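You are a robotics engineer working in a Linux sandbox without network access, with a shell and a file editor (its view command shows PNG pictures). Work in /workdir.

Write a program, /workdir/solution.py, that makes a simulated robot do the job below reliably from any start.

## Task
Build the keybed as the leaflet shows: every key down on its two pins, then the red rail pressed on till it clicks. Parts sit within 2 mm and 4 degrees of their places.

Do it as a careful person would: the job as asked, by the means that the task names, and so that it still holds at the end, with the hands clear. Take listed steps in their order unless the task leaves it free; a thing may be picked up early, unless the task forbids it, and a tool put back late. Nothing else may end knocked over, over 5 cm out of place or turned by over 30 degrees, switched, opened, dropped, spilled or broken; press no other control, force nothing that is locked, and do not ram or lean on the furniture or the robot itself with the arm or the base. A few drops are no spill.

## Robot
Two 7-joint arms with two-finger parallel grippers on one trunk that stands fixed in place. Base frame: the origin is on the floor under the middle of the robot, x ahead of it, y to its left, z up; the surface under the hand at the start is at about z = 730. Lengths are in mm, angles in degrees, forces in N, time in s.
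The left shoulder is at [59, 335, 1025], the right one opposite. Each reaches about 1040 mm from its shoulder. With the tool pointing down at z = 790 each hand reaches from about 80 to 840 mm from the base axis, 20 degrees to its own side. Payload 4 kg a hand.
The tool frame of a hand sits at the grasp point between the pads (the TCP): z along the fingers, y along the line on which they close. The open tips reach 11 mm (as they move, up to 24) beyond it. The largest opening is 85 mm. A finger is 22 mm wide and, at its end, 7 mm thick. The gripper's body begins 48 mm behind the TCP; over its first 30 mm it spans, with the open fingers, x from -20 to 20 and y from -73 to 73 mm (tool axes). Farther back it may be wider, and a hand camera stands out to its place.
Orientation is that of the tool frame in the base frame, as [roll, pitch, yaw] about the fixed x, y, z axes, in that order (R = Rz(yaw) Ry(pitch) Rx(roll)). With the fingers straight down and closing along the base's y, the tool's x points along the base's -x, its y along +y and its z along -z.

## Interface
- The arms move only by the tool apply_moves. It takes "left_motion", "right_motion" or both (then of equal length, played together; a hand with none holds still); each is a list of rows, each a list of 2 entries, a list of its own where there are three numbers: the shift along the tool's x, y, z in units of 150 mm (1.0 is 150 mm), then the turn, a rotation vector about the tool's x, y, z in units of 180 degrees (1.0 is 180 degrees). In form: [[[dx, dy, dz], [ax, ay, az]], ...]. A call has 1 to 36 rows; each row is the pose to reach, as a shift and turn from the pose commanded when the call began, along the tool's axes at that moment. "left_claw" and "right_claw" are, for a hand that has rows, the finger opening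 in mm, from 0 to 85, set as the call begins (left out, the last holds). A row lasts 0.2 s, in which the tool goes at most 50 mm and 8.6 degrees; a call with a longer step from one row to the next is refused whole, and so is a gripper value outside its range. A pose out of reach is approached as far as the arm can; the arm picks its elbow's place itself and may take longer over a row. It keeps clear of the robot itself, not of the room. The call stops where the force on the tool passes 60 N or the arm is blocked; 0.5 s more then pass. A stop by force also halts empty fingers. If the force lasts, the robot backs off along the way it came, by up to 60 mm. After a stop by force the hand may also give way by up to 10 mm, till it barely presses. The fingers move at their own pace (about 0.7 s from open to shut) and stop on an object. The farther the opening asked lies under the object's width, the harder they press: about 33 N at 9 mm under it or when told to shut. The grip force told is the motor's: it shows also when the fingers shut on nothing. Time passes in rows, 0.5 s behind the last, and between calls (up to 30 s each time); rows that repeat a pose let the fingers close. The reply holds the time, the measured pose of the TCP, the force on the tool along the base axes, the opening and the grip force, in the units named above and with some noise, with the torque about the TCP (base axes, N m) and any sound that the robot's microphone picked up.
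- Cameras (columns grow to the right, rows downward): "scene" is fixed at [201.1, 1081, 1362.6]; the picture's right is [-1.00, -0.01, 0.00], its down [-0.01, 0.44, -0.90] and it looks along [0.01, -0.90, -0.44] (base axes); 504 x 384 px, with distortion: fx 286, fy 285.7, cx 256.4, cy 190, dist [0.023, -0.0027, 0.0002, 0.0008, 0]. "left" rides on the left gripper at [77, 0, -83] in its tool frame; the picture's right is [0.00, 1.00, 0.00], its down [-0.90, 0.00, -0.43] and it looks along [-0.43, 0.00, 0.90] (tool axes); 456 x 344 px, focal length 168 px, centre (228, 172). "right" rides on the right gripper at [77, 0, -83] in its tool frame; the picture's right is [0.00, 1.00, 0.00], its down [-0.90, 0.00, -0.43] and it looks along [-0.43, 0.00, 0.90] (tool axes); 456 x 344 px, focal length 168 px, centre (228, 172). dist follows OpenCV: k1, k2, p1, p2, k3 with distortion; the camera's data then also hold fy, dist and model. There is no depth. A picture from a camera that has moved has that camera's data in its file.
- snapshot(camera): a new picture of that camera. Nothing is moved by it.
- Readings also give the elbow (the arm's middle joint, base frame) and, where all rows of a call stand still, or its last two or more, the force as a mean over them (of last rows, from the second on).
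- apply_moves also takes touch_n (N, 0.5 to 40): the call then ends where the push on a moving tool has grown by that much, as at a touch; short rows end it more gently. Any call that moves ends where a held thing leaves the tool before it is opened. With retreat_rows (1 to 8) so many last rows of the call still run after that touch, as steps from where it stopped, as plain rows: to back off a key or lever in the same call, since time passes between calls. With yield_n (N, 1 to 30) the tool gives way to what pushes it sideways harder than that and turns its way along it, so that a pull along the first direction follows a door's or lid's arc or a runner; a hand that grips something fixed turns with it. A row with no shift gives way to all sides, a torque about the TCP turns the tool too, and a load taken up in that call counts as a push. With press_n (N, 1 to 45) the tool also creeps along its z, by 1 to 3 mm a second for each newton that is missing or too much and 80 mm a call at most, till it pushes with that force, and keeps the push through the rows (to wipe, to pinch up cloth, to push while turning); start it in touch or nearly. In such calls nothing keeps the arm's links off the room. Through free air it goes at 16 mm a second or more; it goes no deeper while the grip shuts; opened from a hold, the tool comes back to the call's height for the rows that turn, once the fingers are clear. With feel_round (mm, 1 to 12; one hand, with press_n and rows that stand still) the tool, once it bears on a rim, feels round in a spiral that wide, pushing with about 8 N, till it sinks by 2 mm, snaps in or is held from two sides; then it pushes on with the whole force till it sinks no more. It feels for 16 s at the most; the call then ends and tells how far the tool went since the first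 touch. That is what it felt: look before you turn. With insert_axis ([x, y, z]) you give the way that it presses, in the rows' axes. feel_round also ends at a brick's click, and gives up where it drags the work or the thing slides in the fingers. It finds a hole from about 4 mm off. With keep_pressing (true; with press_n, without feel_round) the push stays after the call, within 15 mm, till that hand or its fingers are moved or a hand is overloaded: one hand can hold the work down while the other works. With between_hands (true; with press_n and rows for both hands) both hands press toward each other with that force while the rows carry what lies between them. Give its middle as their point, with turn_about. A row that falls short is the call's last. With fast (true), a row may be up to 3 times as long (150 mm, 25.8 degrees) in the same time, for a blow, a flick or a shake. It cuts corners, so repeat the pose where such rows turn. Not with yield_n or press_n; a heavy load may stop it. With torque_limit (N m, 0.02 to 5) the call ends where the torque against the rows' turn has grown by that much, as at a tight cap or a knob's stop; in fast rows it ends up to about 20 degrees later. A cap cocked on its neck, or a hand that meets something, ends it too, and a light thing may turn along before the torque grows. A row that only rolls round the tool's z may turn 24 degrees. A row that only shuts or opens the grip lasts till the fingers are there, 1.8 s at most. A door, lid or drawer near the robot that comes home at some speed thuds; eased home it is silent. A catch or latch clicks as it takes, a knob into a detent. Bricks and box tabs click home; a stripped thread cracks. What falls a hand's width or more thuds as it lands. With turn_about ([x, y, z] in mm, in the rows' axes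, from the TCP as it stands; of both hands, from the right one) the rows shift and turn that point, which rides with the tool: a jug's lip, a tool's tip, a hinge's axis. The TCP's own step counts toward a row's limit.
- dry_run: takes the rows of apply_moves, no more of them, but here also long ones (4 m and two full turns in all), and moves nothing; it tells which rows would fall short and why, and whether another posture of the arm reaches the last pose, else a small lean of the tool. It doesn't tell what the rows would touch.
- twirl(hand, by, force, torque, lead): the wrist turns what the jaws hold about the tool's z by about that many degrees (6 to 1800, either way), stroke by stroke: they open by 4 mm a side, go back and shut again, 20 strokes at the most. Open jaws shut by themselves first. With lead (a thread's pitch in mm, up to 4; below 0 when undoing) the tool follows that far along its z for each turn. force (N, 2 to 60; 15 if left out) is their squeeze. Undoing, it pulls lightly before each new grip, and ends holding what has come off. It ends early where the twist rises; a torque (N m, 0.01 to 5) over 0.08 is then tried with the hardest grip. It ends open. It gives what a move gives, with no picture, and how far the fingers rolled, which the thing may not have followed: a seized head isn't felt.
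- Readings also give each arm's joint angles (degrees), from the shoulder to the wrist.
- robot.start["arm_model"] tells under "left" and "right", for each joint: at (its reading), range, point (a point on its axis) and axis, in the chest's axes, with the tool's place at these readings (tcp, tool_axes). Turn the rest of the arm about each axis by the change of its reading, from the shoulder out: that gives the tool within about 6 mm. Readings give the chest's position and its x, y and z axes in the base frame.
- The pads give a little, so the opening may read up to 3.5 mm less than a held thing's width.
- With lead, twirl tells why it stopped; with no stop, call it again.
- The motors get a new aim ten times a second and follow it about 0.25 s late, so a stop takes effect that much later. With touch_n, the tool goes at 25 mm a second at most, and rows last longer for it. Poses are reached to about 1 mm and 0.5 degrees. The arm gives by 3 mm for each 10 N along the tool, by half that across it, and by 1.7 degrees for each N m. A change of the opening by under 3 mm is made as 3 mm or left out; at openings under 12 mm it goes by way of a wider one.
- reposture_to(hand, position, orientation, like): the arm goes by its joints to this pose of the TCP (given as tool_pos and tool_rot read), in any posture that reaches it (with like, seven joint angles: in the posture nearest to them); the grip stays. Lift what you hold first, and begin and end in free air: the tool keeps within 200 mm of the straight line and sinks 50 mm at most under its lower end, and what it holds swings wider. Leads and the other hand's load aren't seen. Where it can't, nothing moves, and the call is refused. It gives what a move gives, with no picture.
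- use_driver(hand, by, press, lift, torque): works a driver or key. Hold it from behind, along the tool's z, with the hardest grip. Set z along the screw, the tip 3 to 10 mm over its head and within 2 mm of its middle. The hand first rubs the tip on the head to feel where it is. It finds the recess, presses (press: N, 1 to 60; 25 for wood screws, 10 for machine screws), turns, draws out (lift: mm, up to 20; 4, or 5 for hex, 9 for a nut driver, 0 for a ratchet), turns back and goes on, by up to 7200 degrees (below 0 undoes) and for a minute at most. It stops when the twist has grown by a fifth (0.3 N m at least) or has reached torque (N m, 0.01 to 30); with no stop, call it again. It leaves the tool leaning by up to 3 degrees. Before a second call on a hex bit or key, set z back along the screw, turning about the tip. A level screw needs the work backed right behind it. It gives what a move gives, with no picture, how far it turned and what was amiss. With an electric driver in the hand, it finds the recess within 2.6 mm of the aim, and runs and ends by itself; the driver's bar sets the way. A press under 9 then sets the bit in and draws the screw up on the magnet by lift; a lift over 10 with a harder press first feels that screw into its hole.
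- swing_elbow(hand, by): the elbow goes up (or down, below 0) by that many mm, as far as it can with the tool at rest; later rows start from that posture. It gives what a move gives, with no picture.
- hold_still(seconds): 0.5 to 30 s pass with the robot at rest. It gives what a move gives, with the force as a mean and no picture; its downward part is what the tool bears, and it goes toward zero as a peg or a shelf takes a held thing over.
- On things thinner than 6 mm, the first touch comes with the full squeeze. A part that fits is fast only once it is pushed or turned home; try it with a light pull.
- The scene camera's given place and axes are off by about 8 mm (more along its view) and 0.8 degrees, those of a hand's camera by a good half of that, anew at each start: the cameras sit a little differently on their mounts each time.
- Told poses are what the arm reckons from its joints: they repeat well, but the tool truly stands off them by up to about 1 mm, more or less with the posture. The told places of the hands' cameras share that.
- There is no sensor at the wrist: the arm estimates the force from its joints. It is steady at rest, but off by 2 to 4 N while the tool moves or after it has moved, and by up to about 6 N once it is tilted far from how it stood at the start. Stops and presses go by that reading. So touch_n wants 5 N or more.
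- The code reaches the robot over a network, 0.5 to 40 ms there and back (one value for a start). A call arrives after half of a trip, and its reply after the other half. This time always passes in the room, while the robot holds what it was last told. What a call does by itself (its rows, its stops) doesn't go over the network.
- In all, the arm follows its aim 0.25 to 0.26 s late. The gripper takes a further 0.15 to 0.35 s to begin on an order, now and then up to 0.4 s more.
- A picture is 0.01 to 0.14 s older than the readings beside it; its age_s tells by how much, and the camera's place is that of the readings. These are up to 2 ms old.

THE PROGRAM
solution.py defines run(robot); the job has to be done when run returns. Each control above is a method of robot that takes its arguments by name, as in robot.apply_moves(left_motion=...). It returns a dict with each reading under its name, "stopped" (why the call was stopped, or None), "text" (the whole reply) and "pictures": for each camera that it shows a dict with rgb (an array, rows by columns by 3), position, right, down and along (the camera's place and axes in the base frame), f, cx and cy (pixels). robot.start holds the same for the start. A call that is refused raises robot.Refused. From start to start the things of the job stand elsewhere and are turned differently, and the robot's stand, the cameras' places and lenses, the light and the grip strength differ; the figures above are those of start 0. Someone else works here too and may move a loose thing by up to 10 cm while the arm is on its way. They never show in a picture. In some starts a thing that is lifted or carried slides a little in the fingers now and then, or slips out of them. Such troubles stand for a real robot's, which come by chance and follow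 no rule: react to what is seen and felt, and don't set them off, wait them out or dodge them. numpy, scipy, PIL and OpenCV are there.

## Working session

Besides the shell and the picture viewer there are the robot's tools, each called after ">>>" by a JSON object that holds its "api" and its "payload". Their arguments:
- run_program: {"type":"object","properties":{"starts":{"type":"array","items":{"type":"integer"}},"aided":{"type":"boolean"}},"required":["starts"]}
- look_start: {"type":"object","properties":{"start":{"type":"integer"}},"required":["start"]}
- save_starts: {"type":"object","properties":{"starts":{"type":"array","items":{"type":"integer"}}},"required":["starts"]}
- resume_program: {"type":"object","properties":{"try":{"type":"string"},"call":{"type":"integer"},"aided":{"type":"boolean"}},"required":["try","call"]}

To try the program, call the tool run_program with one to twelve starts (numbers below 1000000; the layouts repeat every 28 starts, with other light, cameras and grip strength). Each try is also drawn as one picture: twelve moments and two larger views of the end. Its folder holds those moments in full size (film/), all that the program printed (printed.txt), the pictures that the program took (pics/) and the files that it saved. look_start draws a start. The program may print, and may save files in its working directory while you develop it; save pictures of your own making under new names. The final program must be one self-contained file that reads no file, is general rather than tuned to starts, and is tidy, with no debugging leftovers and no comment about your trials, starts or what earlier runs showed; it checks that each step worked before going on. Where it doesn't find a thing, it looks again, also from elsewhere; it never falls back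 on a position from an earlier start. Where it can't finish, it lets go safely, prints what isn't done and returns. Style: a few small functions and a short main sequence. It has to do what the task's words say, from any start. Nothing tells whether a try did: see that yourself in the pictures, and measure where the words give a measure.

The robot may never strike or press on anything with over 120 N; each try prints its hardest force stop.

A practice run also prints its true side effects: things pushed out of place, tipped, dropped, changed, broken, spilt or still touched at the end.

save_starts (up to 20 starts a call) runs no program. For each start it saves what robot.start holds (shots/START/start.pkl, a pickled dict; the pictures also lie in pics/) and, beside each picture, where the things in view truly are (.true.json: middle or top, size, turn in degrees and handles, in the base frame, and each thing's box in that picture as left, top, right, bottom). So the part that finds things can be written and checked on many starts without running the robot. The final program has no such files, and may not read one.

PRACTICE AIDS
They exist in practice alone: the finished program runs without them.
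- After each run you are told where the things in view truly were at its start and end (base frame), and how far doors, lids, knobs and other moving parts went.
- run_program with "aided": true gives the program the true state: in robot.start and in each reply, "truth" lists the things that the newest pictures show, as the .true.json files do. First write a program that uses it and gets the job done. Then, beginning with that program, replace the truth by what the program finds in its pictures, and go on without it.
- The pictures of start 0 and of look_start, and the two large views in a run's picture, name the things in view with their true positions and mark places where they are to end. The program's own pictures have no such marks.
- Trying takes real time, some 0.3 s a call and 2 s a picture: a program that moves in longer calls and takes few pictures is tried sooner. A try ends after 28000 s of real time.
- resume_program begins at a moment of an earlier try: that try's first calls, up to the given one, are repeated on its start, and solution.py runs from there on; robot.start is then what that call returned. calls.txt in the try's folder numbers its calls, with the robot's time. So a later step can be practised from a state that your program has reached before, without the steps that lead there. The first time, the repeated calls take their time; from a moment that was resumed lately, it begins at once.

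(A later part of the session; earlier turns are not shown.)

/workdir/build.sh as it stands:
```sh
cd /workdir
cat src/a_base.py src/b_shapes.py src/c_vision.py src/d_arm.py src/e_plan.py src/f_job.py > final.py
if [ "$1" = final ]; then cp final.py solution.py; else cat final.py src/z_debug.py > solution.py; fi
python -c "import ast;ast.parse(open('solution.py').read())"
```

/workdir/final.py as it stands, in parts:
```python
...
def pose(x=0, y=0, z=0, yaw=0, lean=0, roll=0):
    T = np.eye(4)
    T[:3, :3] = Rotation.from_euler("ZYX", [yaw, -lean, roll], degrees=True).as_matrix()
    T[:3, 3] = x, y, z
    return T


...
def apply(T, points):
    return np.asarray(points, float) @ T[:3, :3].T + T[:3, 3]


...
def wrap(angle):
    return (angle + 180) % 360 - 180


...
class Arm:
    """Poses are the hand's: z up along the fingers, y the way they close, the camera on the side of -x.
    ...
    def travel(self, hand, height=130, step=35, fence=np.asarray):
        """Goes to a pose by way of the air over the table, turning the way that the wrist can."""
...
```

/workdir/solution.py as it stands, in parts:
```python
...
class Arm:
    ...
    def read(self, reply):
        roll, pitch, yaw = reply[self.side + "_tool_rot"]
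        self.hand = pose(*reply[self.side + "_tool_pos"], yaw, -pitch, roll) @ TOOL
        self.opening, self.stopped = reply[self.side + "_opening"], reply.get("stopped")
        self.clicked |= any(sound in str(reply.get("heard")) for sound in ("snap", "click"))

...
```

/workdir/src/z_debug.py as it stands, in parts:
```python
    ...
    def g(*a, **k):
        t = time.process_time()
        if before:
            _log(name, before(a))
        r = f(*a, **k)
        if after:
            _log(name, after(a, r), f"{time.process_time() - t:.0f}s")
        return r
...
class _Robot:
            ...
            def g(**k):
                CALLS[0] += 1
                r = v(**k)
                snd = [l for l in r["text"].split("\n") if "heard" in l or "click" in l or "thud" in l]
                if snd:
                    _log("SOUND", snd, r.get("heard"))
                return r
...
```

```bash
cd /workdir; cat > src/y_inspect.py <<'E'


def run(robot):
    arm = Arm(robot, "left")
    seen = {}
    for y in (0, -150):
        arm.travel(pose(680, y, 900, 0, 0))
        truth = robot.snapshot(camera="left")["truth"]
        for thing in truth["things"] if isinstance(truth, dict) else truth:
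            if "key" in thing["name"]:
                seen[(thing["name"], tuple(thing["centre"]))] = thing
    things = list(seen.values())
    frame = next(t for t in things if t["name"] == "keybed frame")
    F = pose(*frame["centre"][:2], 730, frame["yaw"] + 90)
    out = []
    for t in sorted(things, key=lambda t: -apply(inv(F), t["centre"])[1]):
        out.append(f"{t['name'].replace(' piano key', '')} {apply(inv(F), t['centre']).round(1).tolist()} "
                   f"yaw {wrap(2 * (t['yaw'] - frame['yaw'])) / 2:.0f} tilt {t['tilt']}")
    print(len(things), "; ".join(out))
E
cat final.py src/y_inspect.py > solution.py
```

```text
(no output)
```

>>> {"api": "resume_program", "payload": {"try": "036_start631", "call": 430, "aided": true}}

```text
start 631: the program crashed; ended at 917 s after 0 calls; force stops 0; side effects: none; picture: runs/037_start631/film.png
truly, at the start (base frame, mm): keybed frame middle [693.0, -117.0, 747.0], turned 90.0 degrees; low c piano key middle [509.0, -60.0, 738.0], turned -91.0 degrees; black piano key middle [603.0, 193.0, 744.0], turned -68.0 degrees; d piano key middle [675.0, 139.0, 738.0], turned -91.0 degrees; black piano key middle [537.0, -316.0, 744.0], turned -86.0 degrees; e piano key middle [509.0, -160.0, 738.0], turned -87.0 degrees; f piano key middle [525.0, 6.0, 738.0], turned -83.0 degrees; black piano key middle [675.0, 251.0, 744.0], turned -78.0 degrees; g piano key middle [492.0, -236.0, 738.0], turned -87.0 degrees; black piano key middle [707.0, 59.0, 744.0], turned -108.0 degrees; a piano key middle [587.0, 302.0, 738.0], turned -92.0 degrees; black piano key middle [744.0, 181.0, 744.0], turned -82.0 degrees; b piano key middle [510.0, -102.0, 738.0], turned -89.0 degrees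; high c piano key middle [490.0, 63.0, 738.0], turned -100.0 degrees; key rail middle [716.0, -350.0, 739.0], turned -52.0 degrees; brown mailer left inner wall middle [545.0, -400.0, 731.0], turned to -0.0 degrees (shut 90.0, open 0.0)
truly, at the end (base frame, mm): keybed frame middle [693.0, -117.0, 747.0], turned 89.0 degrees; low c piano key middle [689.0, -199.0, 751.0], turned 89.0 degrees; black piano key middle [665.0, -161.0, 757.0], turned 89.0 degrees; d piano key middle [689.0, -175.0, 751.0], turned 89.0 degrees; black piano key middle [664.0, -189.0, 757.0], turned 89.0 degrees; e piano key middle [689.0, -152.0, 751.0], turned 89.0 degrees; f piano key middle [689.0, -129.0, 751.0], turned 89.0 degrees; black piano key middle [665.0, -120.0, 757.0], turned 89.0 degrees; g piano key middle [689.0, -105.0, 751.0], turned 89.0 degrees; black piano key middle [666.0, -93.0, 757.0], turned 90.0 degrees; a piano key middle [690.0, -82.0, 751.0], turned 89.0 degrees; black piano key middle [666.0, -66.0, 757.0], turned 90.0 degrees; b piano key middle [691.0, -58.0, 751.0], turned 89.0 degrees; high c piano key middle [691.0, -34.0, 751.0], turned 89.0 degrees; key rail middle [629.0, -116.0, 763.0], turned 89.0 degrees; brown mailer left front ear middle [475.0, -474.0, 731.0], turned to -0.0 degrees (shut 90.0, open 0.0)
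truly, parts that move: brown mailer left inner wall turns from 90 (shut) to 0 (open) degrees: -0 at the start, -0 to -0 on the way, -0 at the end; brown mailer left front ear turns from 90 (shut) to 0 (open) degrees: -0 at the start, -0 to -0 on the way, -0 at the end; brown mailer left lid wing turns from 90 (shut) to 0 (open) degrees: 0 at the start, 0 to 0 on the way, 0 at the end
Traceback (most recent call last):
  File "solution.py", line 1244, in run
    arm = Arm(robot, "left")
  File "solution.py", line 588, in __init__
    picture, camera = robot.start["pictures"][side], pose()
                      ~~~~~~~~~~~~~~~~~~~~~~~^^^^^^
KeyError: 'left'
```

```bash
cd /workdir; sed -i 's/^    arm = Arm(robot, "left")$/    robot.start["pictures"] = robot.snapshot(camera="left")["pictures"]\n    arm = Arm(robot, "left")/' src/y_inspect.py; cat final.py src/y_inspect.py > solution.py; tail -22 solution.py | head -8
```

```text
        with contextlib.suppress(Mishap, robot.Refused):
            clear_hands(bench)


def run(robot):
    robot.start["pictures"] = robot.snapshot(camera="left")["pictures"]
    arm = Arm(robot, "left")
    seen = {}
```

>>> {"api": "resume_program", "payload": {"try": "036_start634", "call": 512, "aided": true}}

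```text
start 634: the program crashed; ended at 1108 s after 4 calls; force stops 0; side effects: none; picture: runs/038_start634/film.png
truly, at the start (base frame, mm): keybed frame middle [737.0, -13.0, 747.0], turned -80.0 degrees; low c piano key middle [514.0, -66.0, 738.0], turned -75.0 degrees; black piano key middle [549.0, 45.0, 744.0], turned 99.0 degrees; d piano key middle [514.0, 100.0, 738.0], turned -83.0 degrees; black piano key middle [489.0, -303.0, 744.0], turned 38.0 degrees; e piano key middle [534.0, -141.0, 738.0], turned -102.0 degrees; f piano key middle [531.0, -1.0, 738.0], turned -87.0 degrees; black piano key middle [537.0, 290.0, 744.0], turned 138.0 degrees; g piano key middle [500.0, -218.0, 738.0], turned -89.0 degrees; black piano key middle [683.0, 240.0, 744.0], turned 91.0 degrees; a piano key middle [495.0, 180.0, 738.0], turned -108.0 degrees; black piano key middle [604.0, 234.0, 744.0], turned -175.0 degrees; b piano key middle [775.0, -252.0, 738.0], turned 0.0 degrees; high c piano key middle [781.0, 245.0, 738.0], turned -23.0 degrees; key rail middle [634.0, -303.0, 739.0], turned 75.0 degrees; brown mailer left inner wall middle [545.0, -400.0, 731.0], turned to -0.0 degrees (shut 90.0, open 0.0)
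truly, at the end (base frame, mm): keybed frame middle [708.0, -11.0, 747.0], turned -77.0 degrees; low c piano key middle [693.0, 71.0, 751.0], turned -77.0 degrees; black piano key middle [740.0, -28.0, 757.0], turned -77.0 degrees; d piano key middle [698.0, 48.0, 751.0], turned -77.0 degrees; black piano key middle [734.0, -1.0, 757.0], turned -77.0 degrees; e piano key middle [704.0, 25.0, 751.0], turned -77.0 degrees; f piano key middle [709.0, 1.0, 751.0], turned -77.0 degrees; black piano key middle [725.0, 38.0, 757.0], turned -77.0 degrees; g piano key middle [714.0, -21.0, 751.0], turned -77.0 degrees; black piano key middle [746.0, -53.0, 757.0], turned -77.0 degrees; a piano key middle [719.0, -44.0, 751.0], turned -77.0 degrees; black piano key middle [719.0, 66.0, 757.0], turned -77.0 degrees; b piano key middle [724.0, -67.0, 751.0], turned -77.0 degrees; high c piano key middle [729.0, -90.0, 751.0], turned -77.0 degrees; key rail middle [770.0, 3.0, 763.0], turned 103.0 degrees; brown mailer left front ear middle [475.0, -474.0, 731.0], turned to -0.0 degrees (shut 90.0, open 0.0)
truly, parts that move: brown mailer left inner wall turns from 90 (shut) to 0 (open) degrees: -0 at the start, -0 to -0 on the way, -0 at the end; brown mailer left front ear turns from 90 (shut) to 0 (open) degrees: -0 at the start, -0 to -0 on the way, -0 at the end; brown mailer left lid wing turns from 90 (shut) to 0 (open) degrees: 0 at the start, 0 to 0 on the way, 0 at the end
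Traceback (most recent call last):
  File "solution.py", line 1248, in run
    arm.travel(pose(680, y, 900, 0, 0))
    ~~~~~~~~~~^^^^^^^^^^^^^^^^^^^^^^^^^
  File "solution.py", line 688, in travel
    raise Mishap(f"the {self.side} arm did not arrive: {self.stopped or 'it fell short'}")
<run_path>.Mishap: the left arm did not arrive: it fell short
```

>>> {"api": "resume_program", "payload": {"try": "036_start621", "call": 387, "aided": true}}

```text
start 621: the program crashed; ended at 834 s after 4 calls; force stops 0; side effects: none; picture: runs/039_start621/film.png
truly, at the start (base frame, mm): keybed frame middle [729.0, -181.0, 747.0], turned -89.0 degrees; low c piano key middle [509.0, -235.0, 738.0], turned -111.0 degrees; black piano key middle [501.0, 60.0, 744.0], turned 92.0 degrees; d piano key middle [484.0, 7.0, 738.0], turned 90.0 degrees; black piano key middle [516.0, -448.0, 744.0], turned -85.0 degrees; e piano key middle [500.0, -313.0, 738.0], turned -90.0 degrees; f piano key middle [555.0, -130.0, 738.0], turned -93.0 degrees; black piano key middle [660.0, 4.0, 744.0], turned 101.0 degrees; g piano key middle [503.0, -370.0, 738.0], turned -83.0 degrees; black piano key middle [578.0, 122.0, 744.0], turned 47.0 degrees; a piano key middle [763.0, 35.0, 738.0], turned 22.0 degrees; black piano key middle [678.0, 97.0, 744.0], turned 143.0 degrees; b piano key middle [549.0, -492.0, 738.0], turned 86.0 degrees; high c piano key middle [529.0, -64.0, 738.0], turned -97.0 degrees; key rail middle [744.0, -482.0, 739.0], turned -40.0 degrees; brown mailer left inner wall middle [545.0, -550.0, 731.0], turned to -0.0 degrees (shut 90.0, open 0.0)
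truly, at the end (base frame, mm): keybed frame middle [699.0, -184.0, 747.0], turned -94.0 degrees; low c piano key middle [709.0, -102.0, 751.0], turned -94.0 degrees; black piano key middle [732.0, -113.0, 757.0], turned -94.0 degrees; d piano key middle [707.0, -125.0, 751.0], turned -94.0 degrees; black piano key middle [730.0, -141.0, 757.0], turned -94.0 degrees; e piano key middle [705.0, -149.0, 751.0], turned -94.0 degrees; f piano key middle [704.0, -172.0, 751.0], turned -94.0 degrees; black piano key middle [725.0, -209.0, 757.0], turned -95.0 degrees; g piano key middle [701.0, -196.0, 751.0], turned -94.0 degrees; black piano key middle [726.0, -183.0, 757.0], turned -94.0 degrees; a piano key middle [699.0, -219.0, 751.0], turned -94.0 degrees; black piano key middle [723.0, -236.0, 757.0], turned -94.0 degrees; b piano key middle [698.0, -243.0, 751.0], turned -94.0 degrees; high c piano key middle [696.0, -266.0, 751.0], turned -94.0 degrees; key rail middle [763.0, -189.0, 763.0], turned 86.0 degrees; brown mailer left front ear middle [475.0, -624.0, 731.0], turned to -0.0 degrees (shut 90.0, open 0.0)
truly, parts that move: brown mailer left inner wall turns from 90 (shut) to 0 (open) degrees: -0 at the start, -0 to -0 on the way, -0 at the end; brown mailer left lid wing turns from 90 (shut) to 0 (open) degrees: 0 at the start, 0 to 0 on the way, 0 at the end; brown mailer left front ear turns from 90 (shut) to 0 (open) degrees: -0 at the start, -0 to -0 on the way, -0 at the end
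Traceback (most recent call last):
  File "solution.py", line 1248, in run
    arm.travel(pose(680, y, 900, 0, 0))
    ~~~~~~~~~~^^^^^^^^^^^^^^^^^^^^^^^^^
  File "solution.py", line 688, in travel
    raise Mishap(f"the {self.side} arm did not arrive: {self.stopped or 'it fell short'}")
<run_path>.Mishap: the left arm did not arrive: it fell short
```

>>> {"api": "resume_program", "payload": {"try": "036_start641", "call": 329, "aided": true}}

```text
start 641: the program crashed; ended at 669 s after 4 calls; force stops 0; side effects: none; picture: runs/040_start641/film.png
truly, at the start (base frame, mm): keybed frame middle [623.0, -81.0, 747.0], turned -89.0 degrees; low c piano key middle [443.0, -153.0, 738.0], turned -88.0 degrees; black piano key middle [575.0, 262.0, 744.0], turned 88.0 degrees; d piano key middle [451.0, 43.0, 738.0], turned -85.0 degrees; black piano key middle [394.0, -407.0, 744.0], turned 172.0 degrees; e piano key middle [459.0, -196.0, 738.0], turned -88.0 degrees; f piano key middle [440.0, -69.0, 738.0], turned -85.0 degrees; black piano key middle [633.0, 116.0, 744.0], turned 8.0 degrees; g piano key middle [519.0, -265.0, 738.0], turned -106.0 degrees; black piano key middle [427.0, 192.0, 744.0], turned -87.0 degrees; a piano key middle [461.0, 123.0, 738.0], turned -88.0 degrees; black piano key middle [714.0, 148.0, 744.0], turned -53.0 degrees; b piano key middle [489.0, -380.0, 738.0], turned -69.0 degrees; high c piano key middle [448.0, -2.0, 738.0], turned -88.0 degrees; key rail middle [688.0, -358.0, 739.0], turned 60.0 degrees; brown mailer left inner wall middle [495.0, -451.0, 731.0], turned to -0.0 degrees (shut 90.0, open 0.0)
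truly, at the end (base frame, mm): keybed frame middle [623.0, -81.0, 747.0], turned -89.0 degrees; low c piano key middle [625.0, 1.0, 751.0], turned -89.0 degrees; black piano key middle [651.0, -104.0, 757.0], turned -89.0 degrees; d piano key middle [626.0, -23.0, 751.0], turned -89.0 degrees; black piano key middle [651.0, -131.0, 757.0], turned -89.0 degrees; e piano key middle [626.0, -46.0, 751.0], turned -89.0 degrees; f piano key middle [627.0, -69.0, 751.0], turned -89.0 degrees; black piano key middle [650.0, -36.0, 757.0], turned -89.0 degrees; g piano key middle [626.0, -93.0, 751.0], turned -89.0 degrees; black piano key middle [650.0, -8.0, 757.0], turned -90.0 degrees; a piano key middle [627.0, -116.0, 751.0], turned -89.0 degrees; black piano key middle [651.0, -77.0, 757.0], turned -89.0 degrees; b piano key middle [627.0, -140.0, 751.0], turned -89.0 degrees; high c piano key middle [628.0, -163.0, 751.0], turned -89.0 degrees; key rail middle [687.0, -80.0, 763.0], turned 91.0 degrees; brown mailer left front ear middle [425.0, -524.0, 731.0], turned to -0.0 degrees (shut 90.0, open 0.0)
truly, parts that move: brown mailer left inner wall turns from 90 (shut) to 0 (open) degrees: -0 at the start, -0 to -0 on the way, -0 at the end; brown mailer left front ear turns from 90 (shut) to 0 (open) degrees: -0 at the start, -0 to -0 on the way, -0 at the end; brown mailer left lid wing turns from 90 (shut) to 0 (open) degrees: 0 at the start, 0 to 0 on the way, 0 at the end
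Traceback (most recent call last):
  File "solution.py", line 1248, in run
    arm.travel(pose(680, y, 900, 0, 0))
    ~~~~~~~~~~^^^^^^^^^^^^^^^^^^^^^^^^^
  File "solution.py", line 688, in travel
    raise Mishap(f"the {self.side} arm did not arrive: {self.stopped or 'it fell short'}")
<run_path>.Mishap: the left arm did not arrive: it fell short
```

```bash
cd /workdir; sh build.sh final; cmp solution.py old/clean_036.py && cmp solution.py runs/036_start616/solution.py && echo "solution.py = file of run 036"; cat > t55.py <<'E'
import numpy as np
# frame x y yaw | whites C3..C4 (x y yaw) | blacks | rail ; heights were 751 / 757 / 763 throughout
D={
616:"656 8 -86|654 91 -86,655 68 -86,657 43 -86,658 20 -87,660 -3 -87,661 -27 -86,663 -50 -87,664 -74 -87|679 82 -87,683 13 -87,681 54 -86,687 -41 -87,685 -13 -87|720 12 -86",
619:"675 -26 -92|682 56 -92,680 32 -92,680 9 -92,679 -14 -92,679 -38 -92,678 -62 -92,677 -85 -92,676 -108 -92|703 -24 -92,703 -50 -92,702 -77 -91,706 46 -92,704 18 -92|739 -28 -92",
621:"699 -184 -94|709 -102 -94,707 -125 -94,705 -149 -94,704 -172 -94,701 -196 -94,699 -219 -94,698 -243 -94,696 -266 -94|732 -113 -94,730 -141 -94,725 -209 -95,726 -183 -94,723 -236 -94|763 -189 86",
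624:"678 -87 -90|682 -4 -90,682 -28 -90,682 -52 -90,682 -74 -90,682 -98 -90,681 -122 -90,681 -145 -90,682 -169 -89|706 -14 -90,706 -42 -90,706 -111 -90,706 -84 -90,706 -137 -89|742 -87 -90",
626:"688 -105 91|685 -188 91,685 -164 90,685 -141 91,685 -117 90,685 -94 91,684 -70 90,685 -47 91,684 -23 91|660 -109 91,661 -151 91,659 -55 90,660 -82 90,660 -178 91|624 -106 -89",
629:"708 -88 -94|717 -6 -94,716 -29 -94,714 -53 -93,712 -76 -94,711 -100 -94,709 -123 -94,708 -147 -94,706 -170 -94|739 -45 -94,734 -113 -94,733 -140 -94,741 -17 -94,735 -87 -94|772 -92 -94",
631:"693 -117 89|689 -199 89,689 -175 89,689 -152 89,689 -129 89,689 -105 89,690 -82 89,691 -58 89,691 -34 89|665 -161 89,664 -189 89,665 -120 89,666 -93 90,666 -66 90|629 -116 89",
634:"708 -11 -77|693 71 -77,698 48 -77,704 25 -77,709 1 -77,714 -21 -77,719 -44 -77,724 -67 -77,729 -90 -77|740 -28 -77,734 -1 -77,725 38 -77,746 -53 -77,719 66 -77|770 3 103",
636:"677 -37 -90|681 45 -90,681 21 -90,680 -2 -90,680 -26 -91,679 -49 -91,679 -73 -90,680 -96 -91,679 -120 -90|704 -88 -91,704 -34 -91,704 7 -91,705 35 -91,704 -61 -90|741 -37 90",
639:"662 -81 -85|658 1 -85,661 -23 -85,663 -46 -85,665 -69 -85,667 -93 -85,669 -116 -85,671 -140 -85,673 -163 -85|692 -102 -85,689 -75 -85,683 -6 -85,686 -34 -85,695 -128 -85|726 -76 95",
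641:"623 -81 -89|625 1 -89,626 -23 -89,626 -46 -89,627 -69 -89,626 -93 -89,627 -116 -89,627 -140 -89,628 -163 -89|651 -104 -89,651 -131 -89,650 -36 -89,650 -8 -90,651 -77 -89|687 -80 91",
643:"653 -244 -174|735 -238 -174,712 -241 -174,688 -243 -174,665 -246 -174,642 -248 -174,619 -250 -174,595 -253 -173,571 -255 -174|700 -266 -174,728 -263 -174,659 -271 -173,633 -274 -174,606 -276 -174|660 -307 6"}
seats=np.array([(3.2,23.5*(3.5-i)) for i in range(8)]+[(27.7,y) for y in (72.85,44.65,3.36,-23.5,-50.36)]+[(64,0)])
for s,t in D.items():
    f,w,b,r=[np.array([list(map(float,p.split())) for p in g.split(',')]) for g in t.split('|')]
    a=np.radians(f[0,2]+90);R=np.array([[np.cos(a),-np.sin(a)],[np.sin(a),np.cos(a)]])
    loc=lambda p:(p[:,:2]-f[0,:2])@R
    lb=loc(b);P=np.vstack([loc(w),lb[np.argsort(-lb[:,1])],loc(r)])
    ang=np.r_[w[:,2]-f[0,2],b[:,2]-f[0,2],(r[:,2]-f[0,2]+90)%180-90]
    print(s,'worst offset %.1f mm, worst turn %.0f deg'%(np.linalg.norm(P-seats,axis=1).max(),abs(ang).max()))
E
python t55.py; grep -n -i -E "debug|pickle|open\(|truth|TODO|start [0-9]" solution.py
```

```text
solution.py = file of run 036
616 worst offset 1.2 mm, worst turn 1 deg
619 worst offset 1.2 mm, worst turn 1 deg
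621 worst offset 1.1 mm, worst turn 1 deg
624 worst offset 1.5 mm, worst turn 1 deg
626 worst offset 1.6 mm, worst turn 1 deg
629 worst offset 1.0 mm, worst turn 1 deg
631 worst offset 1.0 mm, worst turn 1 deg
634 worst offset 1.2 mm, worst turn 0 deg
636 worst offset 1.4 mm, worst turn 1 deg
639 worst offset 1.3 mm, worst turn 0 deg
641 worst offset 1.1 mm, worst turn 1 deg
643 worst offset 1.1 mm, worst turn 1 deg
```

```bash
cd /workdir; for s in 616 619 621 624 626 629 631 634 636 639 641 643; do echo "$s calls after last picture: $(tac runs/036_start$s/calls.txt | awk '/snapshot/{print NR-1; exit}')"; done; python -c "import ast;ast.parse(open('solution.py').read());print('ok')"; tail -14 solution.py
```

```text
616 calls after last picture: 13
619 calls after last picture: 14
621 calls after last picture: 13
624 calls after last picture: 13
626 calls after last picture: 13
629 calls after last picture: 13
631 calls after last picture: 13
634 calls after last picture: 14
636 calls after last picture: 14
639 calls after last picture: 15
641 calls after last picture: 14
643 calls after last picture: 13
ok

def run(robot):
    bench = Bench(robot)
    for arm in bench.arms:
        arm.unwind()
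    try:
        persist(bench, bring_frame_near)
        for shape, seat in LEAFLET:
            persist(bench, install, shape, seat)
    except Mishap:
        print("Not done:", ", ".join(shape.name for shape in bench.missing))
    for _ in range(3):
        with contextlib.suppress(Mishap, robot.Refused):
            clear_hands(bench)
```

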